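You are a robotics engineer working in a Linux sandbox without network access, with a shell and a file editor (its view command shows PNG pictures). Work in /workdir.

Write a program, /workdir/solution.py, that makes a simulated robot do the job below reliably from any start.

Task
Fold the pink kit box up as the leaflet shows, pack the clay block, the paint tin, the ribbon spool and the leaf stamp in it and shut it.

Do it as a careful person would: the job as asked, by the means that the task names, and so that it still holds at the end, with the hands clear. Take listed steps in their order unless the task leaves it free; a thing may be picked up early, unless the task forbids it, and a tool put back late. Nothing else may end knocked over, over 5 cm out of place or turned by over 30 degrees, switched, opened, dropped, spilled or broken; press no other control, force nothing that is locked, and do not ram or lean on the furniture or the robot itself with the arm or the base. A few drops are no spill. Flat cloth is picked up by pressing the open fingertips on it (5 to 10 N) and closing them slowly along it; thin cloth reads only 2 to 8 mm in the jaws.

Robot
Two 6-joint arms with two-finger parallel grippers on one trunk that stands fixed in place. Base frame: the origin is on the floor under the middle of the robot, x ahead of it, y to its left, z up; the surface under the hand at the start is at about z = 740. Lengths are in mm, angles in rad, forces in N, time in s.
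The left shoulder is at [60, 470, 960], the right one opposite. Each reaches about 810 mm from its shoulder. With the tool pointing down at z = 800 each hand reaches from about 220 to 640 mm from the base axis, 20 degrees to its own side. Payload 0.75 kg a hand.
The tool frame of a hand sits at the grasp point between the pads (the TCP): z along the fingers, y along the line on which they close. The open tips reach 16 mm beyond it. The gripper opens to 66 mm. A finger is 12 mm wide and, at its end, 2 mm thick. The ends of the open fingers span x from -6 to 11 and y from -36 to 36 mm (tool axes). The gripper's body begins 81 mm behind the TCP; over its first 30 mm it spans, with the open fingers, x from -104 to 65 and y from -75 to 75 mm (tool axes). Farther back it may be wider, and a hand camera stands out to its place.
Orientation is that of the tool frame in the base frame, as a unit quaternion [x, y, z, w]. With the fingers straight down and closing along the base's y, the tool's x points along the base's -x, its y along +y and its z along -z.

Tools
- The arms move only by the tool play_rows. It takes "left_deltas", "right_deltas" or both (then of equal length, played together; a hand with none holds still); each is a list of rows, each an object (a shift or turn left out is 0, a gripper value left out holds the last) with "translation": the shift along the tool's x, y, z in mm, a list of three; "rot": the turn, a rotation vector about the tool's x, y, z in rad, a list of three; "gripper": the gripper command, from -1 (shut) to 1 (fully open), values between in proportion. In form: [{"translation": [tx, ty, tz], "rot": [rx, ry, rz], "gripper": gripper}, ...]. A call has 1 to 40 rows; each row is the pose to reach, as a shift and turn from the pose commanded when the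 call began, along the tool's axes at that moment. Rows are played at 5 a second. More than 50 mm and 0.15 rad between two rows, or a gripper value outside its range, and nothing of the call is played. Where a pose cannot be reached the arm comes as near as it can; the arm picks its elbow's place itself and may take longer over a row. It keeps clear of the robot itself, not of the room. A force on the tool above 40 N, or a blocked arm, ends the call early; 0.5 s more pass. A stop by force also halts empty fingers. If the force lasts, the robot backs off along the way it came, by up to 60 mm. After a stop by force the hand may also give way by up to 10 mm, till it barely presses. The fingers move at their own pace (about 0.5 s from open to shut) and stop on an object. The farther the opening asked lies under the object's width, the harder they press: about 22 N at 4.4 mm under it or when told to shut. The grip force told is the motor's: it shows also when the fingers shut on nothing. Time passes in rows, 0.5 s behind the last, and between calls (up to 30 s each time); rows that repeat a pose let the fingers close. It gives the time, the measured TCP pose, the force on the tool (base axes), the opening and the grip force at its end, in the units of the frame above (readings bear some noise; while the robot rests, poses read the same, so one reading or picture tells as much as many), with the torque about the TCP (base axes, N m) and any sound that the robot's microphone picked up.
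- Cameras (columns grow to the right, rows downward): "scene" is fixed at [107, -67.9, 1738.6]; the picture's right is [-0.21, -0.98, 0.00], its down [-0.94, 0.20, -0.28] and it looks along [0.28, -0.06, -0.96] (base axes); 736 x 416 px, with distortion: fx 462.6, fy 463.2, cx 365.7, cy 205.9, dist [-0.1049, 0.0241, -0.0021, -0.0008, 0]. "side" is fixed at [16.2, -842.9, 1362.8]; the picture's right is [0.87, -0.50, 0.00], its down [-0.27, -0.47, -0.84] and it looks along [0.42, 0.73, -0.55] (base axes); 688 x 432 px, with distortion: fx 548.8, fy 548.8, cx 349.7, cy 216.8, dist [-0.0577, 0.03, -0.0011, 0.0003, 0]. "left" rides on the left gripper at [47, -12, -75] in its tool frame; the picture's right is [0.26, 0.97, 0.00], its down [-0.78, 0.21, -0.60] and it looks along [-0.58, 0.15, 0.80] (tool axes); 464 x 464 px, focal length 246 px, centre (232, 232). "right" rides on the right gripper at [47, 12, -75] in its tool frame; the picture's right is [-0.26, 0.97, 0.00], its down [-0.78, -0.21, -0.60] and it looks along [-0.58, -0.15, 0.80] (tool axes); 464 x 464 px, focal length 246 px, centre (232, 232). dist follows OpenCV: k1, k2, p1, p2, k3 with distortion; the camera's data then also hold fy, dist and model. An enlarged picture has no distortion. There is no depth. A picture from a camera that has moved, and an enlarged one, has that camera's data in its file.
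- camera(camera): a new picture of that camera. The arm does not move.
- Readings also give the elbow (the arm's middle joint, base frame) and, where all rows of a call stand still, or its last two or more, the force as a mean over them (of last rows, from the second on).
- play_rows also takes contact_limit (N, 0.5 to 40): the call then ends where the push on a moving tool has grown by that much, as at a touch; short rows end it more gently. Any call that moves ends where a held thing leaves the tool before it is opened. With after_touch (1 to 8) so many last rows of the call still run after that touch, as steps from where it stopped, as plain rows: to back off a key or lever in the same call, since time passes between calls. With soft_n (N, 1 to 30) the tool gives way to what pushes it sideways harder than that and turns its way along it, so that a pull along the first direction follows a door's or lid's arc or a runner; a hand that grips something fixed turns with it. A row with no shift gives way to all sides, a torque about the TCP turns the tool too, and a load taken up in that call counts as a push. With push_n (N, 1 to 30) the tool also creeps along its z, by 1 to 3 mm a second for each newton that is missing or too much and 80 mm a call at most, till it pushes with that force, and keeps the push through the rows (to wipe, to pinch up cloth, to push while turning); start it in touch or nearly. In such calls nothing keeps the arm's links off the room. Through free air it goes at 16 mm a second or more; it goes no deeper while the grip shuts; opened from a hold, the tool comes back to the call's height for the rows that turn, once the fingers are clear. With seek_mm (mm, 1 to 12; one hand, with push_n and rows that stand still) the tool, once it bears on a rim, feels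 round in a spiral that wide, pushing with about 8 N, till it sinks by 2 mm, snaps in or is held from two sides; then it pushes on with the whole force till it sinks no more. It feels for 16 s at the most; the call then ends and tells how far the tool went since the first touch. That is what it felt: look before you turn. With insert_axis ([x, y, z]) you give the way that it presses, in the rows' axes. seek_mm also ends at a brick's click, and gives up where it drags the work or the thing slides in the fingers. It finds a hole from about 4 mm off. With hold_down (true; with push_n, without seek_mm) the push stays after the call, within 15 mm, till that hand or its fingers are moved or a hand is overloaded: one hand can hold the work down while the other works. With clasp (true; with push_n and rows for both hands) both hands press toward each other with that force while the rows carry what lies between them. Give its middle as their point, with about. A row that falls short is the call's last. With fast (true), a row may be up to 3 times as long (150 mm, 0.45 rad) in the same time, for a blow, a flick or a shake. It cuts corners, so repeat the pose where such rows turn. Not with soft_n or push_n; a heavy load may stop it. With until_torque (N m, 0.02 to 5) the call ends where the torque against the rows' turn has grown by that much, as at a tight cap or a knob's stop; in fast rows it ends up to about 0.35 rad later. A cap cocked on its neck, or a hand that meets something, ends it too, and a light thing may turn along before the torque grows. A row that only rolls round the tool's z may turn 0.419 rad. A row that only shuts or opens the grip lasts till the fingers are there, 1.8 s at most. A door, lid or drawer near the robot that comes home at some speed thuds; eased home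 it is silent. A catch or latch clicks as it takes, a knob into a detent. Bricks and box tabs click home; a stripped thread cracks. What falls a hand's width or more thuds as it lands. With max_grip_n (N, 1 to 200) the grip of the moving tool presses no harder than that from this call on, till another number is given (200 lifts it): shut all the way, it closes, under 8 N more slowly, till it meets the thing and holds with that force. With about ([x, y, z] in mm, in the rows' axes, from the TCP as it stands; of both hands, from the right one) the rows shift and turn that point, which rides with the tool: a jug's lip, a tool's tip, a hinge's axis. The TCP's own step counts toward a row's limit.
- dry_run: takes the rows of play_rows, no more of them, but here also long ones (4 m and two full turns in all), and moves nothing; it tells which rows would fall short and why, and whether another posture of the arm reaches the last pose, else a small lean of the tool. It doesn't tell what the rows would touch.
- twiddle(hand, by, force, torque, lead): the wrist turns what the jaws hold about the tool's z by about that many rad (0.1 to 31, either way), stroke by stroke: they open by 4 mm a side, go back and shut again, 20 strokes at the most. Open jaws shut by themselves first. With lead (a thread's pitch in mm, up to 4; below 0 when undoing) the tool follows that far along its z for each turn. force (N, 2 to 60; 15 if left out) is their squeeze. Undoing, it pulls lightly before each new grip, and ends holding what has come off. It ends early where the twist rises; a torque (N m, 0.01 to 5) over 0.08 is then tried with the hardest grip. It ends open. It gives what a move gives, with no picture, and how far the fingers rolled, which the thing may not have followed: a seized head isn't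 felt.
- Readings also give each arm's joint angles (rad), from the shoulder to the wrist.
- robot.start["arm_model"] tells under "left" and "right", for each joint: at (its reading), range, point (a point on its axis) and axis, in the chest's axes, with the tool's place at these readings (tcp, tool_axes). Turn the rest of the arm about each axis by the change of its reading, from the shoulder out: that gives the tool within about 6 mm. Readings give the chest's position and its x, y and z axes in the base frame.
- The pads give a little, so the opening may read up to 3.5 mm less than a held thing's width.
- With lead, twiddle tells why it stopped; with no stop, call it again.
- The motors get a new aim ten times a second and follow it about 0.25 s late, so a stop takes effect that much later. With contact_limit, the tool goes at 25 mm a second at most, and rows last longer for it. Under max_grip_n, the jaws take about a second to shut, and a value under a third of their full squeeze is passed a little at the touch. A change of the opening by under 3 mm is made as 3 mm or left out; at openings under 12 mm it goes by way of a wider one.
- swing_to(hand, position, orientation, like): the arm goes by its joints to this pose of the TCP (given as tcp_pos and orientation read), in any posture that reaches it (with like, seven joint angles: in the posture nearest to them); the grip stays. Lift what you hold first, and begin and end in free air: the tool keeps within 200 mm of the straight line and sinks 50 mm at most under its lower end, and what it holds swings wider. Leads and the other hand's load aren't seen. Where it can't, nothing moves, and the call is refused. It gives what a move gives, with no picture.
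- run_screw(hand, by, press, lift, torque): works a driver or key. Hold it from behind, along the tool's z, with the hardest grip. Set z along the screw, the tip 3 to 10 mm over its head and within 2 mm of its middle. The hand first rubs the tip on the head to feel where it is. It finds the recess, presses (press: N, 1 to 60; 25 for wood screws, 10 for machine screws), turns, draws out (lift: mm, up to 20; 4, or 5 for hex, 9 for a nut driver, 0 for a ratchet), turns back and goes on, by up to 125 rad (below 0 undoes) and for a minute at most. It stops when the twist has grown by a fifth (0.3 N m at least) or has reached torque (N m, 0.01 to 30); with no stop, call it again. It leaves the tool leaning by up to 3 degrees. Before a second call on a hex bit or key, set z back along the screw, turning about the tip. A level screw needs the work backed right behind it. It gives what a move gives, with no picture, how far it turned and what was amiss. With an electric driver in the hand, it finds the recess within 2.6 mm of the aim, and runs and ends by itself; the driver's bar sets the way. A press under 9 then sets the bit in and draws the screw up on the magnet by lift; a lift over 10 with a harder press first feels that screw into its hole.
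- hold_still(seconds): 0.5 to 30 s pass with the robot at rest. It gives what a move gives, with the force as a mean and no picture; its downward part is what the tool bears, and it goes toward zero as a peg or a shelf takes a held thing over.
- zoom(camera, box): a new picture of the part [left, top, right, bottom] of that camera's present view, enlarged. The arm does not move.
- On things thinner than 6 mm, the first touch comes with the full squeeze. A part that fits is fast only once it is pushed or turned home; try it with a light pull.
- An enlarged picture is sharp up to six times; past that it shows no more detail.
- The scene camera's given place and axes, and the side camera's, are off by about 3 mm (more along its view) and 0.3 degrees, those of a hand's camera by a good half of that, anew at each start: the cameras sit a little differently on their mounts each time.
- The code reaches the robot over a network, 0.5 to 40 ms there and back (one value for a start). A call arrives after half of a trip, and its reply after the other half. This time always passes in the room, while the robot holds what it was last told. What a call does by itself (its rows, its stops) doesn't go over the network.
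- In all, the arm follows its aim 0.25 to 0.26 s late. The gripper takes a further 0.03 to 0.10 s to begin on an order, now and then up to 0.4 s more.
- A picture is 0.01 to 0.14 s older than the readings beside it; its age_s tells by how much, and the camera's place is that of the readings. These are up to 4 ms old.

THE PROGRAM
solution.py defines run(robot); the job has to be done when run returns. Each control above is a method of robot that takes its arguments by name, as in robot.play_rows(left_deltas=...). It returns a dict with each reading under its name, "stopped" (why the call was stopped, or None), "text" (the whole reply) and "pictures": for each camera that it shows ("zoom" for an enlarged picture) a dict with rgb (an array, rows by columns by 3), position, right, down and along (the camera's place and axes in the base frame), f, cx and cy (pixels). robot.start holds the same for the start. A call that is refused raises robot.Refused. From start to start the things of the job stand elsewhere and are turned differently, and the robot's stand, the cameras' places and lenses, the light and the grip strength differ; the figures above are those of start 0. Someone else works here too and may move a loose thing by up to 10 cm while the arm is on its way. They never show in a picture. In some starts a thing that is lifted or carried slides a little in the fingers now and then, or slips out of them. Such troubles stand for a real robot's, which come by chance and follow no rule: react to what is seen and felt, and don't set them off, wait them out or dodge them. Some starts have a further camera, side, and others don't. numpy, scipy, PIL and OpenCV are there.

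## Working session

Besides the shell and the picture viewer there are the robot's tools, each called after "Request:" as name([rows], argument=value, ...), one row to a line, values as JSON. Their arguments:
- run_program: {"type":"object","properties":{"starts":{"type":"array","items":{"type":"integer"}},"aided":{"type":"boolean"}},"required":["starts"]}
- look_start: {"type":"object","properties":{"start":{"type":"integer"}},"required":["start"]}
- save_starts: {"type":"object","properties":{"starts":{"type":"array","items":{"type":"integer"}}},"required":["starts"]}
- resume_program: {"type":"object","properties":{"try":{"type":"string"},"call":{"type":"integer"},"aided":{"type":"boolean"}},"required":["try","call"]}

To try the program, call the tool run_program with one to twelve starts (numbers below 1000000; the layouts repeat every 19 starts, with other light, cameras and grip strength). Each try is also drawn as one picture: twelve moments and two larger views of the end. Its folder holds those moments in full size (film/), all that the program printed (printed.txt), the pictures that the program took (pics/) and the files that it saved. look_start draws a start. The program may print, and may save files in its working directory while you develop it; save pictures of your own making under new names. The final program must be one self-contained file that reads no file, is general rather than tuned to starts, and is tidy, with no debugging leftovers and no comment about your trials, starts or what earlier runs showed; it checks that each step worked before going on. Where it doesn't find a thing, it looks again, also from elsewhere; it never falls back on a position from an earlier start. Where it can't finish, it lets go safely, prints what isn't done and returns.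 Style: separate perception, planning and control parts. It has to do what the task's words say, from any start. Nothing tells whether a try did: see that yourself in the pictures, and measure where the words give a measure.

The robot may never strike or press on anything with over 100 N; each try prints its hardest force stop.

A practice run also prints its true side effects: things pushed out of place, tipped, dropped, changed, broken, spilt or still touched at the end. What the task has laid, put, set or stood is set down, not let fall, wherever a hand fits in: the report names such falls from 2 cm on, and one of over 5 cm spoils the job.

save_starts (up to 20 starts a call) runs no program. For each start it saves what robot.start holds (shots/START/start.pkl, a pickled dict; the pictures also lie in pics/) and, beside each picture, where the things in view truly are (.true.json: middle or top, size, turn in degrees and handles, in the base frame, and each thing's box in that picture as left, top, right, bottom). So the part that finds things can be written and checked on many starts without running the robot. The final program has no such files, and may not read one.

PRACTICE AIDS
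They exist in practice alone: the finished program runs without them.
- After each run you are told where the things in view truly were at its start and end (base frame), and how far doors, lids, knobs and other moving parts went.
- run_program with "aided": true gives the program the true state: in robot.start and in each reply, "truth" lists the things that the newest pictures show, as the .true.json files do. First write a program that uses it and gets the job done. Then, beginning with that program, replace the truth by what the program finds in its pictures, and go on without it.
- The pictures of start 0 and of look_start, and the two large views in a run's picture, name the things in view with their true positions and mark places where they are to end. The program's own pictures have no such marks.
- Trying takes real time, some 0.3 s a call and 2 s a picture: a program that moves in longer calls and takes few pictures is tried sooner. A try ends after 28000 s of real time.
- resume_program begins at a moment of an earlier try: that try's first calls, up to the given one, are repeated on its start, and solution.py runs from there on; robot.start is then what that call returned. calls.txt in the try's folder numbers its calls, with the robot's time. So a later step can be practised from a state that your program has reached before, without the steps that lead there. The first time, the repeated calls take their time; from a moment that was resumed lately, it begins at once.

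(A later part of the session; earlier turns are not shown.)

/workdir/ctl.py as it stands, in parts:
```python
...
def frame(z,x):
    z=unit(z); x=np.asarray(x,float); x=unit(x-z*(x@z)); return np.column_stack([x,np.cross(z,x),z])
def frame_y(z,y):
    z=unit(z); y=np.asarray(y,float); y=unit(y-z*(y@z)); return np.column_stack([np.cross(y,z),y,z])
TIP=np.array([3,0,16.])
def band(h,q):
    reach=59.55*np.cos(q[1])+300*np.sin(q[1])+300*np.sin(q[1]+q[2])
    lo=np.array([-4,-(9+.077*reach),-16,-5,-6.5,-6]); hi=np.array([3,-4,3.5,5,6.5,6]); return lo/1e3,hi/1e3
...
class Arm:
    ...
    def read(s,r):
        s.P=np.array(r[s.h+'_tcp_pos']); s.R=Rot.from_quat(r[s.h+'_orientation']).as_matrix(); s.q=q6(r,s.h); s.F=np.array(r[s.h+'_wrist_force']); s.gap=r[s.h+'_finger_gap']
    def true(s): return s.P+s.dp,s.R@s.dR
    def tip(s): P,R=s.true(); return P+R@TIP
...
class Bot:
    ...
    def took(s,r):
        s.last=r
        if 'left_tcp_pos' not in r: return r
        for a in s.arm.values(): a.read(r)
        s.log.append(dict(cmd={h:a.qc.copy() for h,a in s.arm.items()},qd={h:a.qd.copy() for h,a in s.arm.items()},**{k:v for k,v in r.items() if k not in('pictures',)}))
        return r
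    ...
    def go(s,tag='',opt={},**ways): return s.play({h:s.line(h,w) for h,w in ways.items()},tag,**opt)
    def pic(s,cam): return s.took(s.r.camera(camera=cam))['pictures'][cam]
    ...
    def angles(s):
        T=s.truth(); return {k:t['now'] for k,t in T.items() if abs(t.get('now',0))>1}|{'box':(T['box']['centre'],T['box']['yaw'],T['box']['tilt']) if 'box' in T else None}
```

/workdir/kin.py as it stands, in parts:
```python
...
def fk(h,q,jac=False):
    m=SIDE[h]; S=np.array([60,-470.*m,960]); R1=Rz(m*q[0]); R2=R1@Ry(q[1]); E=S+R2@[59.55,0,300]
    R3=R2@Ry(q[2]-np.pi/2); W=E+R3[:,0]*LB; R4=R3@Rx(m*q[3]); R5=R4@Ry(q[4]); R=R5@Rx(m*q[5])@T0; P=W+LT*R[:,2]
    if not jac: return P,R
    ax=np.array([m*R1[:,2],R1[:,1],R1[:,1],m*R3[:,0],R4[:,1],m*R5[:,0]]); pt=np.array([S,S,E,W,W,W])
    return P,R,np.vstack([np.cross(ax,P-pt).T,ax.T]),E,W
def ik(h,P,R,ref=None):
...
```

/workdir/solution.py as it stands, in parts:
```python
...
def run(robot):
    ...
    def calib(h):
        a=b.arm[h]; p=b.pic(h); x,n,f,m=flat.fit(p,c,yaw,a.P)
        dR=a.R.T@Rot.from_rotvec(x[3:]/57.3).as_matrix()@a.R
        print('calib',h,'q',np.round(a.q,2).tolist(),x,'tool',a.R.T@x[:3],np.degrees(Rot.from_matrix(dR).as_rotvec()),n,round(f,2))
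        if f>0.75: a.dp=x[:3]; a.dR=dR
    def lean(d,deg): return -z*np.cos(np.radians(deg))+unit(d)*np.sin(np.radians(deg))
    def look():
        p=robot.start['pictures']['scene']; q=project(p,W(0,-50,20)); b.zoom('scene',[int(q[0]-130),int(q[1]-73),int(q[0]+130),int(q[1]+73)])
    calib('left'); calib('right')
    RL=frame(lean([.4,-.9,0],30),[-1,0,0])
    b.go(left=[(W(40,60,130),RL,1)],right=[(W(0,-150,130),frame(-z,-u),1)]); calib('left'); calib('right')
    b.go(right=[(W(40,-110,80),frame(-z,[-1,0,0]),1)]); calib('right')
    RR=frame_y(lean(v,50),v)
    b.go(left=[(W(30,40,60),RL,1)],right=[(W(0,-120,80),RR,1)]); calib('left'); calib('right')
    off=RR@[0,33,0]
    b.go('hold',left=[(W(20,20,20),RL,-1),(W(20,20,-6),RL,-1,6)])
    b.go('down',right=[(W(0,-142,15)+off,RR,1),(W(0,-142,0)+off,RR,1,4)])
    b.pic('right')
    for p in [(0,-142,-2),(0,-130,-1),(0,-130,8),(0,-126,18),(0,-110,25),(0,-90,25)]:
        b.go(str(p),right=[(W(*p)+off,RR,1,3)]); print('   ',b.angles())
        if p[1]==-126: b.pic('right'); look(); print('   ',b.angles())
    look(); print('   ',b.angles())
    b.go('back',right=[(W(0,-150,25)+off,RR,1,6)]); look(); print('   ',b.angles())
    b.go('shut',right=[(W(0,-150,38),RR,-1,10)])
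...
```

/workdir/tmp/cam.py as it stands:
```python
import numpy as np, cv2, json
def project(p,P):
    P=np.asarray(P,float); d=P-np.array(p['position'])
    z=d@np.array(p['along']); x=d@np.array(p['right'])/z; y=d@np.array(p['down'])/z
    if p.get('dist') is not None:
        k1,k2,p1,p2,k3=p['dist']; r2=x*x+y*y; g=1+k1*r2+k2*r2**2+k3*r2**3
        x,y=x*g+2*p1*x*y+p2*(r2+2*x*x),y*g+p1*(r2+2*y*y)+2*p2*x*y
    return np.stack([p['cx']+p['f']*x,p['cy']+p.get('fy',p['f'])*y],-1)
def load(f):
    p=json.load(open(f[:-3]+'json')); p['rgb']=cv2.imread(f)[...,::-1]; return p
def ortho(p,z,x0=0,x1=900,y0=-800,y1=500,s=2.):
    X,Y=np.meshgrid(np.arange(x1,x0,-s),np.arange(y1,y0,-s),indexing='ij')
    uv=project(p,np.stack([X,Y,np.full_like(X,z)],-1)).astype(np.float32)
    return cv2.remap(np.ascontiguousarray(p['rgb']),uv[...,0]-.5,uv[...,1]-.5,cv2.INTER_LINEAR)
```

Request:
run_program(starts=[12], aided=true)

```text
start 12: the program ran to its end; ended at 51 s after 33 calls; force stops 0; side effects: kit box is still touched; picture: runs/010_start12/film.png
truly, at the start (base frame, mm): pink kit box middle [298.0, -121.0, 741.0], turned 138.0 degrees; clay block middle [452.0, 87.0, 749.0], turned -83.0 degrees; pink kit box inside top [297.0, -122.0, 743.0], turned 138.0 degrees; paint tin middle [582.0, 45.0, 749.0], turned -165.0 degrees; ribbon spool middle [550.0, -205.0, 749.0], turned -110.0 degrees; leaf stamp middle [603.0, -141.0, 749.0], turned -82.0 degrees; pink kit box right front ear middle [295.0, 40.0, 741.0], turned to -0.0 degrees (shut 90.0, open 0.0); pink kit box inner wall middle [413.0, 5.0, 741.0], turned to 0.0 degrees (shut 90.0, open 0.0); pink kit box wall top middle [394.0, -15.0, 741.0], turned to -0.0 degrees (shut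 90.0, open 0.0); pink kit box front wall middle [376.0, -35.0, 741.0], turned to -0.0 degrees (shut 90.0, open 0.0); pink kit box right side middle [216.0, -47.0, 741.0], turned to 0.0 degrees (shut 90.0, open 0.0); pink kit box left front ear middle [459.0, -108.0, 741.0], turned to -0.0 degrees (shut 90.0, open 0.0); pink kit box left side middle [381.0, -195.0, 741.0], turned to 0.0 degrees (shut 90.0, open 0.0); pink kit box back wall middle [221.0, -207.0, 741.0], turned to -0.0 degrees (shut 90.0, open 0.0); pink kit box left back ear middle [303.0, -281.0, 741.0], turned to 0.0 degrees (shut 90.0, open 0.0); pink kit box lid middle [147.0, -289.0, 741.0], turned to 0.0 degrees (shut 90.0, open 0.0)
truly, at the end (base frame, mm): pink kit box middle [298.0, -121.0, 741.0], turned 138.0 degrees; clay block middle [452.0, 87.0, 749.0], turned -83.0 degrees; pink kit box inside top [297.0, -122.0, 743.0], turned 138.0 degrees; paint tin middle [582.0, 45.0, 749.0], turned -165.0 degrees; ribbon spool middle [550.0, -205.0, 749.0], turned -110.0 degrees; leaf stamp middle [603.0, -141.0, 749.0], turned -82.0 degrees; pink kit box left side middle [381.0, -195.0, 741.0], turned to 0.0 degrees (shut 90.0, open 0.0); pink kit box right side middle [216.0, -47.0, 741.0], turned to 0.0 degrees (shut 90.0, open 0.0); pink kit box front wall middle [376.0, -35.0, 741.0], turned to 0.0 degrees (shut 90.0, open 0.0); pink kit box wall top middle [394.0, -15.0, 741.0], turned to 0.0 degrees (shut 90.0, open 0.0); pink kit box left front ear middle [459.0, -108.0, 741.0], turned to 0.0 degrees (shut 90.0, open 0.0); pink kit box right front ear middle [295.0, 40.0, 741.0], turned to 0.0 degrees (shut 90.0, open 0.0); pink kit box left back ear middle [303.0, -281.0, 741.0],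 turned to 0.0 degrees (shut 90.0, open 0.0); pink kit box back wall middle [221.0, -207.0, 741.0], turned to 0.0 degrees (shut 90.0, open 0.0); pink kit box inner wall middle [413.0, 5.0, 741.0], turned to 0.0 degrees (shut 90.0, open 0.0); pink kit box right back ear middle [139.0, -133.0, 741.0], turned to 0.0 degrees (shut 90.0, open 0.0)
truly, parts that move: pink kit box right front ear turns from 90 (shut) to 0 (open) degrees: -0 at the start, -0 to -0 on the way, 0 at the end; pink kit box inner wall turns from 90 (shut) to 0 (open) degrees: 0 at the start, 0 to 0 on the way, 0 at the end; pink kit box wall top turns from 90 (shut) to 0 (open) degrees: -0 at the start, -0 to -0 on the way, 0 at the end; pink kit box front wall turns from 90 (shut) to 0 (open) degrees: -0 at the start, -0 to -0 on the way, 0 at the end; pink kit box right side turns from 90 (shut) to 0 (open) degrees: 0 at the start, 0 to 0 on the way, 0 at the end; pink kit box left front ear turns from 90 (shut) to 0 (open) degrees: -0 at the start, -0 to -0 on the way, 0 at the end; pink kit box left side turns from 90 (shut) to 0 (open) degrees: 0 at the start, 0 to 0 on the way, 0 at the end; pink kit box back wall turns from 90 (shut) to 0 (open) degrees: -0 at the start, -0 to -0 on the way, 0 at the end
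.47, 1.55, -0.02, 0.6, 1.15] [-0.7 -2.8  2.6 -2.   2.4  4.3] tool [ 0.1 -3.7 -1.2] [ 1.   0.1 -5.2] 714 0.96
calib right q [0.63, 0.35, 1.67, -0.04, 1.11, -0.18] [-1.1  2.6  1.1  1.3 -0.5  0.3] tool [-1.2  2.5 -1.2] [-0.6 -1.3 -0.3] 329 1.0
5  r err [2.  1.8 8. ] F [-5.4 -5.6  1.4] gap 66.0
calib right q [0.71, 0.54, 1.54, 0.02, 1.08, 0.7] [-2.2  3.6  0.8  1.4 -0.6  0.8] tool [ 2.2  3.6 -0.7] [-1.4 -0.6 -0.8] 480 0.94
8  l err [ 1.4 -2.1 12.3] F [-2.5  6.5  2. ] gap 66.0
8  r err [2.5 0.4 7.6] F [-7.8 -2.7  0.8] gap 66.0
calib left q [1.17, 0.66, 1.49, -0.04, 0.47, 1.16] [-0.  -2.3  1.9 -2.1  2.2  4.2] tool [-0.4 -2.9 -0.6] [ 1.1 -0.1 -5.1] 415 0.75
calib right q [0.34, 0.71, 1.5, 0.72, 1.46, -0.78] [-2.   0.8 -2.   0.3 -1.3 -0.6] tool [ 0.8 -0.2  2.8] [ 0.8 -1.2 -0.4] 597 0.91
10 hold l err [ 1.7 -3.5 12. ] F [-3.   8.4  2.6] gap 0.0
12 down r err [4.3 1.4 8.3] F [-7.6 -1.7  5.5] gap 66.0
12 (0, -142, -2) r err [4.3 1.4 8.7] F [-7.7 -0.8  5.6] gap 66.0
    {'box': ([298.0, -121.0, 741.0], 138.0, 0)}
14 (0, -130, -1) r err [2.8 0.8 7.5] F [ 7.8  3.9 -5. ] gap 66.0
    {'box': ([298.0, -121.0, 741.0], 138.0, 0)}
15 (0, -130, 8) r err [1.3 1.1 7.2] F [ 7.8  3.4 -4.8] gap 66.0
    {'box': ([298.0, -121.0, 741.0], 138.0, 0)}
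16 (0, -126, 18) r err [1.4 1.1 7.7] F [ 7.5  2.9 -3.8] gap 66.0
    {'box': ([298.0, -121.0, 741.0], 138.0, 0)}
    {'box': ([298.0, -121.0, 741.0], 138.0, 0)}
18 (0, -110, 25) r err [2.5 0.8 7.3] F [ 7.9  2.  -3.6] gap 66.0
    {'box': ([298.0, -121.0, 741.0], 138.0, 0)}
20 (0, -90, 25) r err [2.  1.3 7.1] F [ 7.6  3.1 -4.5] gap 66.0
    {'box': ([298.0, -121.0, 741.0], 138.0, 0)}
    {'box': ([298.0, -121.0, 741.0], 138.0, 0)}
23 back r err [2.7 0.4 6.6] F [-8.3 -1.7  2.4] gap 66.0
    {'box': ([298.0, -121.0, 741.0], 138.0, 0)}
24 shut r err [2.1 1.7 8.1] F [-9.1 -1.7  4.7] gap 0.0
27 push r err [2.5 1.2 7. ] F [ 7.5  3.3 -4.3] gap 0.0
    {'box': ([298.0, -121.0, 741.0], 138.0, 0)}
29 back r err [3.  0.7 6.9] F [-7.6 -2.1  3.4] gap 0.0
    {'box': ([298.0, -121.0, 741.0], 138.0, 0)}
32 push r err [3. 1. 7.] F [ 7.2  2.9 -3.8] gap 0.0
    {'box': ([298.0, -121.0, 741.0], 138.0, 0)}
34 back r err [2.4 0.3 7. ] F [-9.1 -2.4  2.2] gap 0.0
    {'box': ([298.0, -121.0, 741.0], 138.0, 0)}
38 push r err [2.7 1.1 6.8] F [ 8.4  3.3 -4.6] gap 0.0
    {'box': ([298.0, -121.0, 741.0], 138.0, 0)}
40 back r err [ 2.  -0.   6.4] F [-7.4 -2.1  1.7] gap 0.0
    {'box': ([298.0, -121.0, 741.0], 138.0, 0)}
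    {'box': ([298.0, -121.0, 741.0], 138.0, 0)}
```

```bash
cd /workdir; head -c -1400 $(ls -d runs/* | tail -1)/printed.txt
```

```text
calib left q [0.96, 0.53, 1.06, -0.0, 1.56, 0.96] [-2.1 -3.   0.8 -1.   0.   4.4] tool [ 2.1 -3.  -0.8] [ 1.   0.1 -4.4] 411 0.99
calib right q [0.88, 0.13, 1.42, -0.0, 1.6, 0.88] [ 0.5  1.6  1.   1.8 -0.   0.8] tool [-0.5  1.6 -1. ] [-1.8 -0.  -0.8] 522 0.99
2  l err [ 0.1 -0.8 11.2] F [ 0.5 -1.6  2.7] gap 66.0
2  r err [1.3 0.8 7.7] F [1.1 1.8 3.5] gap 66.0
calib left q [1.17, 0.47, 1.55, -0.02, 0.6, 1.15] [-0.7 -2.8  2.6 -2.   2.4  4.3] tool [ 0.1 -3.7 -1.2] [ 1.   0.1 -5.2] 714 0.96
calib right q [0.63, 0.35, 1.67, -0.04, 1.11, -0.18] [-1.1  2.6  1.1  1.3 -0.5  0.3] tool [-1.2  2.5 -1.2] [-0.6 -1.3 -0.3] 329 1.0
5  r err [2.  1.8 8. ] F [-5.4 -5.6  1.4] gap 66.0
calib right q [0.71, 0.54, 1.54, 0.02, 1.08, 0.7] [-2.2  3.6  0.8  1.4 -0.6  0.8] tool [ 2.2  3.6 -0.7] [-1.4 -0.6 -0.8] 480 0.94
8  l err [ 1.4 -2.1 12.3] F [-2.5  6.5  2. ] gap 66.0
8  r err [2.5 0.4 7.6] F [-7.8 -2.7  0.8] gap 66.0
calib left q [1.17, 0.66, 1.49, -0.04, 0.47, 1.16] [-0.  -2.3  1.9 -2.1  2.2  4.2] tool [-0.4 -2.9 -0.6] [ 1.1 -0.1 -5.1] 415 0.75
calib right q [0.34, 0.71, 1.5, 0.72, 1.46, -0.78] [-2.   0.8 -2.   0.3 -1.3 -0.6] tool [ 0.8 -0.2  2.8] [ 0.8 -1.2 -0.4] 597 0.91
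10 hold l err [ 1.7 -3.5 12. ] F [-3.   8.4  2.6] gap 0.0
12 down r err [4.3 1.4 8.3] F [-7.6 -1.7  5.5] gap 66.0
12 (0, -142, -2) r err [4.3 1.4 8.7] F [-7.7 -0.8  5.6] gap 66.0
    {'box': ([298.0, -121.0, 741.0], 138.0, 0)}
14 (0, -130, -1) r err [2.8 0.8 7.5] F [ 7.8  3.9 -5. ] gap 66.0
    {'box': ([298.0
```

```bash
cd /workdir; cat >> ctl.py <<'E'
    def swing(s,h,tip,R,like=None):
        a=s.arm[h]; P=np.asarray(tip,float)-R@TIP; q=ik(h,P-a.dp,R@a.dR.T,a.q); lo,hi=band(h,q)
        a.lag=(lo+hi)/2; a.qd=q; a.qc=q+a.lag+a.trim; a.cmd=fk(h,a.qc); a.aim=(P,R); qq=a.qc.tolist()
        r=s.took(s.r.swing_to(hand=h,position=a.cmd[0].tolist(),orientation=Rot.from_matrix(a.cmd[1]).as_quat().tolist(),like=qq[:2]+[0]+qq[2:]))
        a.lag=np.clip(a.qc-a.trim-a.q,lo,hi); a.qd=a.qc-a.trim-a.lag
        print(f"{r['time']:.0f} swing {h[0]} err",a.true()[0]-a.aim[0])
E
python3 - <<'E'
s=open('solution.py').read()
s=s.replace("""    calib('left'); calib('right')
    RL""","    RL")
s=s.replace("""    b.go(left=[(W(40,60,130),RL,1)],right=[(W(0,-150,130),frame(-z,-u),1)]); calib('left'); calib('right')
    b.go(right=[(W(40,-110,80),frame(-z,[-1,0,0]),1)]); calib('right')
""","""    b.swing('right',W(0,-150,130),frame(-z,-u)); b.swing('left',W(40,60,130),RL); calib('left')
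""")
s=s.replace("calib('left'); calib('right')","calib('right')")
open('solution.py','w').write(s)
E
```

```text
(no output)
```

Request:
run_program(starts=[12], aided=true)

```text
start 12: the program ran to its end; ended at 49 s after 28 calls; force stops 0; side effects: kit box is still touched; picture: runs/011_start12/film.png
truly, at the start (base frame, mm): pink kit box middle [298.0, -121.0, 741.0], turned 138.0 degrees; clay block middle [452.0, 87.0, 749.0], turned -83.0 degrees; pink kit box inside top [297.0, -122.0, 743.0], turned 138.0 degrees; paint tin middle [582.0, 45.0, 749.0], turned -165.0 degrees; ribbon spool middle [550.0, -205.0, 749.0], turned -110.0 degrees; leaf stamp middle [603.0, -141.0, 749.0], turned -82.0 degrees; pink kit box right front ear middle [295.0, 40.0, 741.0], turned to -0.0 degrees (shut 90.0, open 0.0); pink kit box inner wall middle [413.0, 5.0, 741.0], turned to 0.0 degrees (shut 90.0, open 0.0); pink kit box wall top middle [394.0, -15.0, 741.0], turned to -0.0 degrees (shut 90.0, open 0.0); pink kit box front wall middle [376.0, -35.0, 741.0], turned to -0.0 degrees (shut 90.0, open 0.0); pink kit box right side middle [216.0, -47.0, 741.0], turned to 0.0 degrees (shut 90.0, open 0.0); pink kit box left front ear middle [459.0, -108.0, 741.0], turned to -0.0 degrees (shut 90.0, open 0.0); pink kit box left side middle [381.0, -195.0, 741.0], turned to 0.0 degrees (shut 90.0, open 0.0); pink kit box back wall middle [221.0, -207.0, 741.0], turned to -0.0 degrees (shut 90.0, open 0.0); pink kit box left back ear middle [303.0, -281.0, 741.0], turned to 0.0 degrees (shut 90.0, open 0.0); pink kit box lid middle [147.0, -289.0, 741.0], turned to 0.0 degrees (shut 90.0, open 0.0)
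truly, at the end (base frame, mm): pink kit box middle [294.0, -124.0, 741.0], turned 138.0 degrees; clay block middle [452.0, 87.0, 749.0], turned -83.0 degrees; pink kit box inside top [293.0, -125.0, 743.0], turned 138.0 degrees; paint tin middle [582.0, 45.0, 749.0], turned -165.0 degrees; ribbon spool middle [550.0, -205.0, 749.0], turned -110.0 degrees; leaf stamp middle [603.0, -141.0, 749.0], turned -82.0 degrees; pink kit box left side middle [375.0, -198.0, 745.0], turned to 7.3 degrees (shut 90.0, open 0.0); pink kit box front wall middle [372.0, -38.0, 742.0], turned to 0.0 degrees (shut 90.0, open 0.0); pink kit box right side middle [212.0, -49.0, 742.0], turned to 0.4 degrees (shut 90.0, open 0.0); pink kit box left front ear middle [455.0, -112.0, 745.0], turned to -0.0 degrees (shut 90.0, open 0.0); pink kit box wall top middle [390.0, -18.0, 742.0], turned to -0.0 degrees (shut 90.0, open 0.0); pink kit box right front ear middle [291.0, 37.0, 742.0], turned to 0.1 degrees (shut 90.0, open 0.0); pink kit box left back ear middle [298.0, -283.0, 745.0], turned to 0.0 degrees (shut 90.0, open 0.0); pink kit box back wall middle [216.0, -209.0, 741.0], turned to 0.0 degrees (shut 90.0, open 0.0); pink kit box inner wall middle [409.0, 2.0, 742.0], turned to -0.0 degrees (shut 90.0, open 0.0); pink kit box left lid wing middle [213.0, -361.0, 742.0], turned to 0.0 degrees (shut 90.0, open 0.0)
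truly, parts that move: pink kit box right front ear turns from 90 (shut) to 0 (open) degrees: -0 at the start, -0 to 0.1 on the way, 0.1 at the end; pink kit box inner wall turns from 90 (shut) to 0 (open) degrees: 0 at the start, 0 to 0 on the way, -0 at the end; pink kit box wall top turns from 90 (shut) to 0 (open) degrees: -0 at the start, -0 to -0 on the way, -0 at the end; pink kit box front wall turns from 90 (shut) to 0 (open) degrees: -0 at the start, -0 to 0.1 on the way, 0 at the end; pink kit box right side turns from 90 (shut) to 0 (open) degrees: 0 at the start, 0 to 0.4 on the way, 0.4 at the end; pink kit box left front ear turns from 90 (shut) to 0 (open) degrees: -0 at the start, -0 to -0 on the way, -0 at the end; pink kit box left side turns from 90 (shut) to 0 (open) degrees: 0 at the start, 0 to 25.6 on the way, 7.3 at the end; pink kit box back wall turns from 90 (shut) to 0 (open) degrees: -0 at the start, -0 to -0 on the way, 0 at the end
2 swing r err [ 2.3  2.7 11.1]
3 swing l err [ 1.7  1.  -8.9]
calib left q [1.17, 0.51, 1.56, -0.01, 0.57, 1.22] [-0.1 -2.6  2.5 -1.9  2.4  4.3] tool [-0.1 -3.4 -1.1] [ 0.9  0.1 -5.2] 772 0.94
6  l err [ 0.2 -0.6 -0.4] F [-2.2  6.5  1.9] gap 66.0
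6  r err [ 0.8 -0.4  0.4] F [-7.6 -1.9  1.6] gap 66.0
calib right q [0.34, 0.73, 1.51, 0.74, 1.46, -0.8] [-1.8  0.5 -1.2  0.  -1.6 -0.3] tool [0.8 0.2 2. ] [ 1.2 -1.  -0.6] 606 0.91
8 hold l err [ 1.6 -4.8  9.4] F [-2.8 10.6 10.2] gap 0.0
9 down r err [2.7 1.1 2.9] F [-7.9 -2.4  9.3] gap 65.5
10 (0, -142, -2) r err [3.  1.  4.7] F [-11.2  -5.9  12.3] gap 65.0
    {'box': ([300.0, -127.0, 741.0], 138.0, 0)}
12 (0, -130, -1) r err [ 8.3 -5.   4.1] F [12.3 -2.4 -1.5] gap 66.0
    {'box': ([301.0, -127.0, 741.0], 138.0, 0)}
13 (0, -130, 8) r err [ 5.7 -6.5 -0.6] F [13.2 -1.3 -6.2] gap 66.0
    {'left side': 3.9, 'box': ([299.0, -127.0, 741.0], 137.0, 0)}
14 (0, -126, 18) r err [ 7.1 -8.4 -2.7] F [12.3 -2.2 -7.8] gap 66.0
    {'left side': 13.2, 'box': ([299.0, -128.0, 742.0], 137.0, 0)}
    {'left side': 13.4, 'box': ([299.0, -128.0, 742.0], 137.0, 0)}
16 (0, -110, 25) r err [ 13.6 -14.9  -0.7] F [15.8 -7.6 -2.8] gap 66.0
    {'left side': 25.6, 'box': ([296.0, -126.0, 741.0], 137.0, 0)}
18 (0, -90, 25) r err [1.8 0.4 0.6] F [ 6.7  3.4 -3.3] gap 66.0
    {'left side': 7.2, 'box': ([293.0, -123.0, 741.0], 138.0, 0)}
    {'left side': 7.2, 'box': ([293.0, -123.0, 741.0], 138.0, 0)}
21 back r err [ 0.4 -1.2 -0.9] F [-8.4 -2.   1.9] gap 66.0
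    {'left side': 7.2, 'box': ([293.0, -123.0, 741.0], 138.0, 0)}
22 shut r err [0.6 0.6 1.3] F [-9.8 -1.7  3.8] gap 0.0
25 push r err [0.6 0.3 0. ] F [ 7.5  3.1 -2.8] gap 0.0
    {'left side': 7.2, 'box': ([293.0, -123.0, 741.0], 138.0, 0)}
27 back r err [ 0.4 -1.  -0.7] F [-7.9 -2.5  2.6] gap 0.0
    {'left side': 7.2, 'box': ([293.0, -123.0, 741.0], 138.0, 0)}
30 push r err [ 1.4  0.1 -0.9] F [ 6.6  3.1 -4.5] gap 0.0
    {'left side': 7.2, 'box': ([294.0, -123.0, 741.0], 138.0, 0)}
32 back r err [ 0.7 -0.8 -1.1] F [-7.5 -2.   3. ] gap 0.0
    {'left side': 7.2, 'box': ([294.0, -124.0, 741.0], 138.0, 0)}
35 push r err [ 0.7 -0.1 -0.4] F [ 7.6  3.8 -4.4] gap 0.0
    {'left side': 7.2, 'box': ([294.0, -124.0, 741.0], 138.0, 0)}
38 back r err [ 0.8 -0.7 -0.7] F [-8.7 -3.   2.8] gap 0.0
    {'left side': 7.3, 'box': ([294.0, -124.0, 741.0], 138.0, 0)}
    {'left side': 7.3, 'box': ([294.0, -124.0, 741.0], 138.0, 0)}
```

```bash
cd /workdir; head -c -1400 $(ls -d runs/* | tail -1)/printed.txt
```

```text
2 swing r err [ 2.3  2.7 11.1]
3 swing l err [ 1.7  1.  -8.9]
calib left q [1.17, 0.51, 1.56, -0.01, 0.57, 1.22] [-0.1 -2.6  2.5 -1.9  2.4  4.3] tool [-0.1 -3.4 -1.1] [ 0.9  0.1 -5.2] 772 0.94
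6  l err [ 0.2 -0.6 -0.4] F [-2.2  6.5  1.9] gap 66.0
6  r err [ 0.8 -0.4  0.4] F [-7.6 -1.9  1.6] gap 66.0
calib right q [0.34, 0.73, 1.51, 0.74, 1.46, -0.8] [-1.8  0.5 -1.2  0.  -1.6 -0.3] tool [0.8 0.2 2. ] [ 1.2 -1.  -0.6] 606 0.91
8 hold l err [ 1.6 -4.8  9.4] F [-2.8 10.6 10.2] gap 0.0
9 down r err [2.7 1.1 2.9] F [-7.9 -2.4  9.3] gap 65.5
10 (0, -142, -2) r err [3.  1.  4.7] F [-11.2  -5.9  12.3] gap 65.0
    {'box': ([300.0, -127.0, 741.0], 138.0, 0)}
12 (0, -130, -1) r err [ 8.3 -5.   4.1] F [12.3 -2.4 -1.5] gap 66.0
    {'box': ([301.0, -127.0, 741.0], 138.0, 0)}
13 (0, -130, 8) r err [ 5.7 -6.5 -0.6] F [13.2 -1.3 -6.2] gap 66.0
    {'left side': 3.9, 'box': ([299.0, -127.0, 741.0], 137.0, 0)}
14 (0, -126, 18) r err [ 7.1 -8.4 -2.7] F [12.3 -2.2 -7.8] gap 66.0
    {'left side': 13.2, 'box': ([299.0, -128.0, 742.0],
```

```bash
cd /workdir; cat > sheet.py <<'E'
import sys,glob,os
from PIL import Image, ImageDraw
run=sorted(glob.glob('runs/*'+(sys.argv[1] if sys.argv[1]!='-' else '')+'*'))[-1] if not os.path.isdir(sys.argv[1]) else sys.argv[1]
fs=[f for f in sorted(glob.glob(run+'/pics/*.png')) if not os.path.basename(f).startswith('000')]
sel=eval('fs'+sys.argv[2]) if len(sys.argv)>2 else fs
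H=int(sys.argv[3]) if len(sys.argv)>3 else 380
ims=[]
for f in sel:
    im=Image.open(f).convert('RGB'); im=im.resize((im.width*H//im.height,H)); ImageDraw.Draw(im).text((3,3),os.path.basename(f)[:-4],fill='yellow'); ims.append(im)
rows=[[]]
for im in ims:
    if sum(i.width for i in rows[-1])+im.width>1560: rows.append([])
    rows[-1].append(im)
W=Image.new('RGB',(max(sum(i.width for i in r) for r in rows),H*len(rows)))
for k,r in enumerate(rows):
    x=0
    for im in r: W.paste(im,(x,k*H)); x+=im.width
W.save('tmp/a.png'); print(run,len(fs))
E
python3 sheet.py - "[1:6]"
```

```text
runs/011_start12 8
```

View /workdir/tmp/a.png

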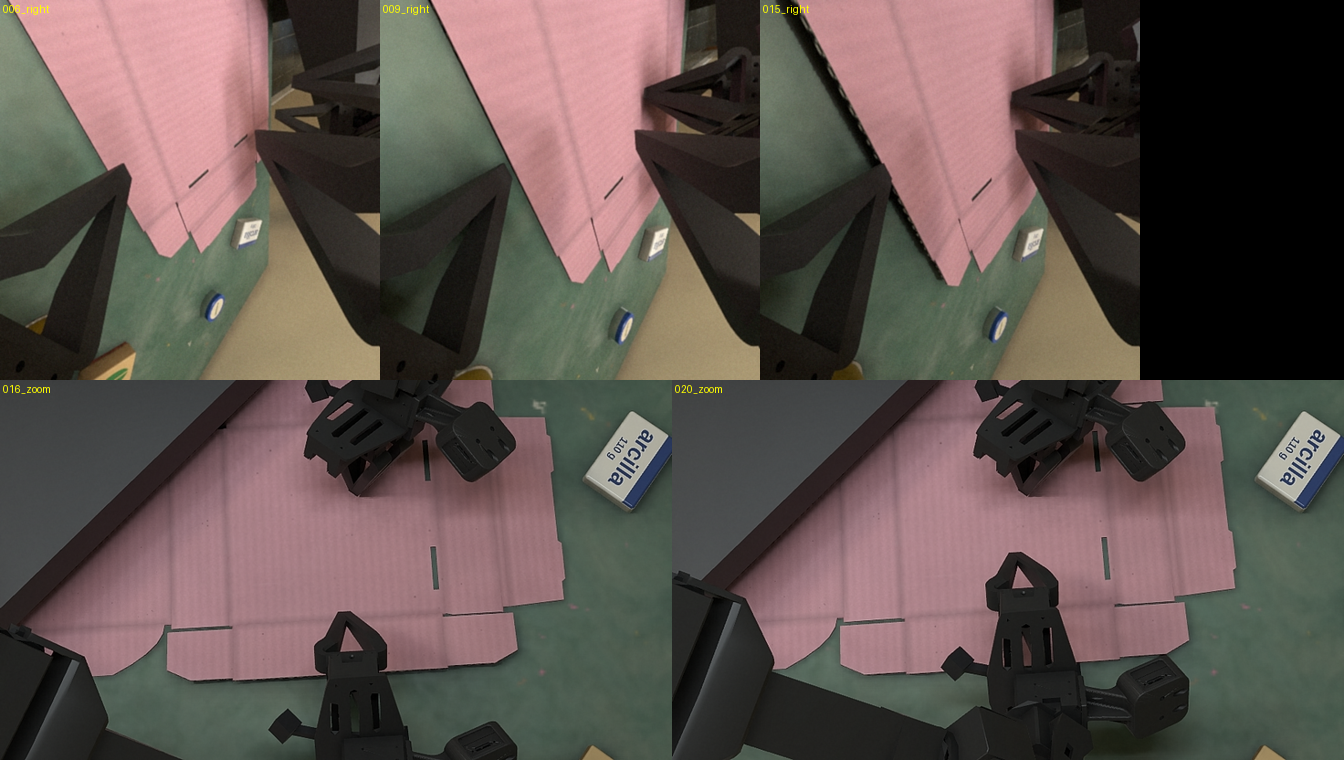

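```bash
cd /workdir; python3 - <<'E'
s=open('solution.py').read()
i=s.index("    b.go('hold'")
s=s[:i]+"""    b.verbose=False
    def st(tag): a=b.arm['right']; print(tag,'tip',B.T@(a.tip()-c),'F',B.T@a.F,b.angles())
    b.go('hold',left=[(W(0,40,20),RL,-1),(W(0,40,3),RL,-1,6),(W(0,40,3)+[-1,3,-7],RL,-1,6)])
    b.go('down',right=[(W(0,-144,15)+off,RR,1),(W(0,-144,2)+off,RR,1,4)]); st('down')
    b.go('in',right=[(W(0,-129,2)+off,RR,1,3),(W(0,-129,10)+off,RR,1,3),(W(0,-126,20)+off,RR,1,3),(W(0,-120,30)+off,RR,1,3)]); st('lift')
    b.go('under',right=[(W(0,-145,28)+off,RR,1,5),(W(0,-145,3)+off,RR,1,8)]); st('back')
    b.go('under',right=[(W(0,-120,3)+off,RR,1,5),(W(0,-112,20)+off,RR,1,5)]); st('under')
    b.go('shut',right=[(W(0,-145,20)+off,RR,1,8),(W(0,-150,14),RR,-1,10)]); st('back')
    for vv,zz in ((-100,25),(-88,30),(-76,30),(-66,25),(-56,20),(-54,12)):
        b.go('push',right=[(W(0,-125,14),RR,-1,8),(W(0,-100,25),RR,-1,8),(W(0,min(vv,-76),max(zz,min(30,zz+10)) if vv>-100 else zz),RR,-1,6),(W(0,vv,zz),RR,-1,4)]); st('push')
        b.go('back',right=[(W(0,min(vv,-76),35),RR,-1,8),(W(0,-130,25),RR,-1,10)]); st('  back')
    b.took(robot.hold_still(seconds=10)); look(); st('10 s')
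    RV=frame_y(lean(v,25),v)
    b.go(right=[(W(130,-125,25),RV,-1),(W(130,-70,30),RV,-1,6),(W(118,-45,30),RV,-1,6),(W(95,-40,25),RV,-1,6),(W(70,-40,25),RV,-1,6)]); st('ear'); look()
    b.go(right=[(W(130,-30,30),RV,-1,8),(W(130,-30,90),RV,-1)]); st('ear back'); look(); b.pic('right'); b.pic('left')
    pickle.dump(b.log,open('log.pkl','wb'))
"""
open('solution.py','w').write(s)
E
```

```text
(no output)
```

Request:
run_program(starts=[12], aided=true)

```text
start 12: the program ran to its end; ended at 73 s after 31 calls; force stops 0; side effects: kit box is still touched; picture: runs/012_start12/film.png
truly, at the start (base frame, mm): pink kit box middle [298.0, -121.0, 741.0], turned 138.0 degrees; clay block middle [452.0, 87.0, 749.0], turned -83.0 degrees; pink kit box inside top [297.0, -122.0, 743.0], turned 138.0 degrees; paint tin middle [582.0, 45.0, 749.0], turned -165.0 degrees; ribbon spool middle [550.0, -205.0, 749.0], turned -110.0 degrees; leaf stamp middle [603.0, -141.0, 749.0], turned -82.0 degrees; pink kit box right front ear middle [295.0, 40.0, 741.0], turned to -0.0 degrees (shut 90.0, open 0.0); pink kit box inner wall middle [413.0, 5.0, 741.0], turned to 0.0 degrees (shut 90.0, open 0.0); pink kit box wall top middle [394.0, -15.0, 741.0], turned to -0.0 degrees (shut 90.0, open 0.0); pink kit box front wall middle [376.0, -35.0, 741.0], turned to -0.0 degrees (shut 90.0, open 0.0); pink kit box right side middle [216.0, -47.0, 741.0], turned to 0.0 degrees (shut 90.0, open 0.0); pink kit box left front ear middle [459.0, -108.0, 741.0], turned to -0.0 degrees (shut 90.0, open 0.0); pink kit box left side middle [381.0, -195.0, 741.0], turned to 0.0 degrees (shut 90.0, open 0.0); pink kit box back wall middle [221.0, -207.0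, 741.0], turned to -0.0 degrees (shut 90.0, open 0.0); pink kit box left back ear middle [303.0, -281.0, 741.0], turned to 0.0 degrees (shut 90.0, open 0.0); pink kit box lid middle [147.0, -289.0, 741.0], turned to 0.0 degrees (shut 90.0, open 0.0)
truly, at the end (base frame, mm): pink kit box middle [297.0, -123.0, 741.0], turned 137.0 degrees; clay block middle [452.0, 87.0, 749.0], turned -83.0 degrees; pink kit box inside top [296.0, -125.0, 743.0], turned 137.0 degrees; paint tin middle [582.0, 45.0, 749.0], turned -165.0 degrees; ribbon spool middle [550.0, -205.0, 749.0], turned -110.0 degrees; leaf stamp middle [603.0, -141.0, 749.0], turned -82.0 degrees; pink kit box right side middle [216.0, -48.0, 742.0], turned to 0.1 degrees (shut 90.0, open 0.0); pink kit box wall top middle [394.0, -18.0, 742.0], turned to -0.0 degrees (shut 90.0, open 0.0); pink kit box front wall middle [376.0, -38.0, 741.0], turned to 0.0 degrees (shut 90.0, open 0.0); pink kit box inner wall middle [412.0, 2.0, 742.0], turned to -0.0 degrees (shut 90.0, open 0.0); pink kit box right front ear middle [295.0, 38.0, 742.0], turned to -0.0 degrees (shut 90.0, open 0.0); pink kit box back wall middle [219.0, -208.0, 741.0], turned to 0.0 degrees (shut 90.0, open 0.0); pink kit box left front ear middle [458.0, -112.0, 743.0], turned to -0.0 degrees (shut 90.0, open 0.0); pink kit box left side middle [378.0, -198.0, 743.0], turned to 4.7 degrees (shut 90.0, open 0.0); pink kit box left back ear middle [300.0, -283.0, 743.0], turned to 0.0 degrees (shut 90.0, open 0.0); pink kit box lid middle [144.0, -290.0, 742.0], turned to -0.0 degrees (shut 90.0, open 0.0)
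truly, parts that move: pink kit box right front ear turns from 90 (shut) to 0 (open) degrees: -0 at the start, -0 to -0 on the way, -0 at the end; pink kit box inner wall turns from 90 (shut) to 0 (open) degrees: 0 at the start, 0 to 0 on the way, -0 at the end; pink kit box wall top turns from 90 (shut) to 0 (open) degrees: -0 at the start, -0 to -0 on the way, -0 at the end; pink kit box front wall turns from 90 (shut) to 0 (open) degrees: -0 at the start, -0 to -0 on the way, 0 at the end; pink kit box right side turns from 90 (shut) to 0 (open) degrees: 0 at the start, 0 to 0.1 on the way, 0.1 at the end; pink kit box left front ear turns from 90 (shut) to 0 (open) degrees: -0 at the start, -0 to -0 on the way, -0 at the end; pink kit box left side turns from 90 (shut) to 0 (open) degrees: 0 at the start, 0 to 20.1 on the way, 4.7 at the end; pink kit box back wall turns from 90 (shut) to 0 (open) degrees: -0 at the start, -0 to 0.1 on the way, 0 at the end
-1.9  2.4  4.3] tool [-0.3 -3.3 -1.2] [ 0.9  0.2 -5.2] 777 0.93
6  l err [ 0.1 -0.7 -0.4] F [-2.3  6.5  1.9] gap 66.0
6  r err [ 1.2  0.1 -0.2] F [-7.4 -1.9  1.6] gap 66.0
calib right q [0.34, 0.73, 1.5, 0.74, 1.46, -0.8] [-2.7 -0.6 -0.9  0.  -2.  -0.6] tool [2.2 0.3 1.8] [ 1.5 -1.3 -0.6] 609 0.9
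down tip [   2.8 -124.1   29. ] F [-5.6  4.7  5.4] {'box': ([299.0, -123.0, 741.0], 138.0, 0)}
lift tip [  0.3 -98.7  56.1] F [ 6.9 -3.6 -4.3] {'box': ([298.0, -123.0, 741.0], 138.0, 0)}
back tip [   1.4 -125.8   29.5] F [-7.8  5.1  5.5] {'box': ([298.0, -123.0, 741.0], 138.0, 0)}
under tip [  -0.5 -110.4   45.3] F [  6.6 -16.1  -4.5] {'left side': 20.1, 'box': ([297.0, -123.0, 741.0], 137.0, 0)}
back tip [   0.1 -149.9   15.2] F [-7.4  6.   5.1] {'left side': 4.7, 'box': ([297.0, -123.0, 741.0], 137.0, 0)}
push tip [   0.6 -101.1   25. ] F [ 7.1 -3.1 -4.3] {'left side': 4.7, 'box': ([297.0, -123.0, 741.0], 137.0, 0)}
  back tip [   0.3 -130.8   24.7] F [-7.5  4.6  3.1] {'left side': 4.7, 'box': ([297.0, -123.0, 741.0], 137.0, 0)}
push tip [  0.2 -88.7  29.9] F [ 6.8 -3.8 -4.3] {'left side': 4.7, 'box': ([297.0, -123.0, 741.0], 137.0, 0)}
  back tip [  -0.9 -131.3   24.1] F [-7.4  4.6  2.6] {'left side': 4.7, 'box': ([297.0, -123.0, 741.0], 137.0, 0)}
push tip [  0.7 -76.7  29.2] F [ 6.5 -3.5 -3.6] {'left side': 4.7, 'box': ([297.0, -123.0, 741.0], 137.0, 0)}
  back tip [  -0.8 -131.2   24.4] F [-8.1  4.5  2.8] {'left side': 4.7, 'box': ([297.0, -123.0, 741.0], 137.0, 0)}
push tip [ -0.3 -65.8  23.5] F [ 2.9 -2.   1.1] {'left side': 4.7, 'box': ([297.0, -123.0, 741.0], 137.0, 0)}
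  back tip [  -0.2 -131.2   24.3] F [-6.8  4.4  2.7] {'left side': 4.7, 'box': ([297.0, -123.0, 741.0], 137.0, 0)}
push tip [ -0.  -56.5  18.9] F [ 1.3 -1.4  1.8] {'left side': 4.7, 'box': ([297.0, -123.0, 741.0], 137.0, 0)}
  back tip [  -0.1 -131.3   24.1] F [-6.9  4.8  1.8] {'left side': 4.7, 'box': ([297.0, -123.0, 741.0], 137.0, 0)}
push tip [  0.4 -55.1  10.7] F [ 1.6 -1.3  3. ] {'left side': 4.7, 'box': ([297.0, -123.0, 741.0], 137.0, 0)}
  back tip [  -1.3 -131.    24. ] F [-6.9  4.3  3.7] {'left side': 4.7, 'box': ([297.0, -123.0, 741.0], 137.0, 0)}
10 s tip [  -0.3 -132.2   24. ] F [-2.9  2.6  1.6] {'left side': 4.7, 'box': ([297.0, -123.0, 741.0], 137.0, 0)}
ear tip [ 70.6 -40.4  24.8] F [10.4 -2.  -3.2] {'left side': 4.7, 'box': ([297.0, -123.0, 741.0], 137.0, 0)}
ear back tip [129.6 -30.6  91.1] F [-1.8 -0.3 -3.5] {'left side': 4.7, 'box': ([297.0, -123.0, 741.0], 137.0, 0)}
```

```bash
cd /workdir; head -c -1300 $(ls -d runs/* | tail -1)/printed.txt; python3 sheet.py - "[2:]"
```

```text
2 swing r err [ 1.9  2.3 11.4]
3 swing l err [ 1.6  0.9 -8.7]
calib left q [1.17, 0.51, 1.56, -0.02, 0.57, 1.23] [ 0.  -2.4  2.5 -1.9  2.4  4.3] tool [-0.3 -3.3 -1.2] [ 0.9  0.2 -5.2] 777 0.93
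6  l err [ 0.1 -0.7 -0.4] F [-2.3  6.5  1.9] gap 66.0
6  r err [ 1.2  0.1 -0.2] F [-7.4 -1.9  1.6] gap 66.0
calib right q [0.34, 0.73, 1.5, 0.74, 1.46, -0.8] [-2.7 -0.6 -0.9  0.  -2.  -0.6] tool [2.2 0.3 1.8] [ 1.5 -1.3 -0.6] 609 0.9
down tip [   2.8 -124.1   29. ] F [-5.6  4.7  5.4] {'box': ([299.0, -123.0, 741.0], 138.0, 0)}
lift tip [  0.3 -98.7  56.1] F [ 6.9 -3.6 -4.3] {'box': ([298.0, -123.0, 741.0], 138.0, 0)}
back tip [   1.4 -125.8   29.5] F [-7.8  5.1  5.5] {'box': ([298.0, -123.0, 741.0], 138.0, 0)}
under tip [  -0.5 -110.4   45.3] F [  6.6 -16.1  -4.5] {'left side': 20.1, 'box': ([297.0, -123.0, 741.0], 137.0, 0)}
back tip [   0.1 -149.9   15.2] F [-7.4  6.   5.1] {'left side': 4.7, 'box': ([297.0, -123.0, 741.0], 137.0, 0)}
push tip [   0.6 -101.1   25. ] F [ 7.1 -3.1 -4.3] {'left side': 4.7, 'box': ([297.0, -123.0, 741.0], 137.0, 0)}
  back tip [   0.3 -130.8   24.7] F [-7.5  4.6  3.1] {'left side': 4.7, 'box': ([297.0, -123.0, 741.0], 137.0, 0)}
push tip [  0.2 -88.7  29.9] F [ 6.8 -3.8 -4.3] {'left side': 4.7, 'box': ([297.0, -123.0, 741.0], 137.0, 0)}
  back tip [  -0.9 -131.3   24.1] F [-7.4  4.6  2.6runs/012_start12 7
```

```bash
cd /workdir; python3 - <<'E'
s=open('solution.py').read()
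i=s.index("    b.go('down'"); j=s.index("    for vv,zz")
s=s[:i]+"""    for k in range(3):
        b.go('down',right=[(W(0,-145,20)+off,RR,1),(W(0,-144,-1.5)+off,RR,1,5),(W(0,-130,-1.5)+off,RR,1,4)]); st('down')
        b.go('in',right=[(W(0,-129,10)+off,RR,1,3),(W(0,-126,20)+off,RR,1,3),(W(0,-120,30)+off,RR,1,3),(W(0,-113,37)+off,RR,1,3)]); st('lift')
        b.go('under',right=[(W(0,-145,35)+off,RR,1,6)]); st('back')
        if b.angles().get('left side',0)>9: break
    b.go('under',right=[(W(0,-145,-1)+off,RR,1,8),(W(0,-120,-1)+off,RR,1,5),(W(0,-114,22)+off,RR,1,5)]); st('under')
    b.go('shut',right=[(W(0,-145,20)+off,RR,1,8),(W(0,-150,8),RR,-1,10)]); st('back')
    if b.angles().get('left side',0)<12: return
"""+s[j:]
s=s.replace("(W(0,-125,14),RR,-1,8),(W(0,-100,25),RR,-1,8)","(W(0,-135,6),RR,-1,8),(W(0,-120,6),RR,-1,8),(W(0,-100,25),RR,-1,8)")
s=s.replace("b.go('back',right=[(W(0,min(vv,-76),35),RR,-1,8),(W(0,-130,25),RR,-1,10)])","b.go('back',right=[(W(0,min(vv,-76),30),RR,-1,8),(W(0,-140,20),RR,-1,10)])")
s=s.replace("print(tag,'tip',B.T@(a.tip()-c),'F',B.T@a.F,b.angles())","print(tag,B.T@(a.true()[0]-a.aim[0]),B.T@a.F,*b.angles().values())")
open('solution.py','w').write(s)
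E
```

```text
(no output)
```

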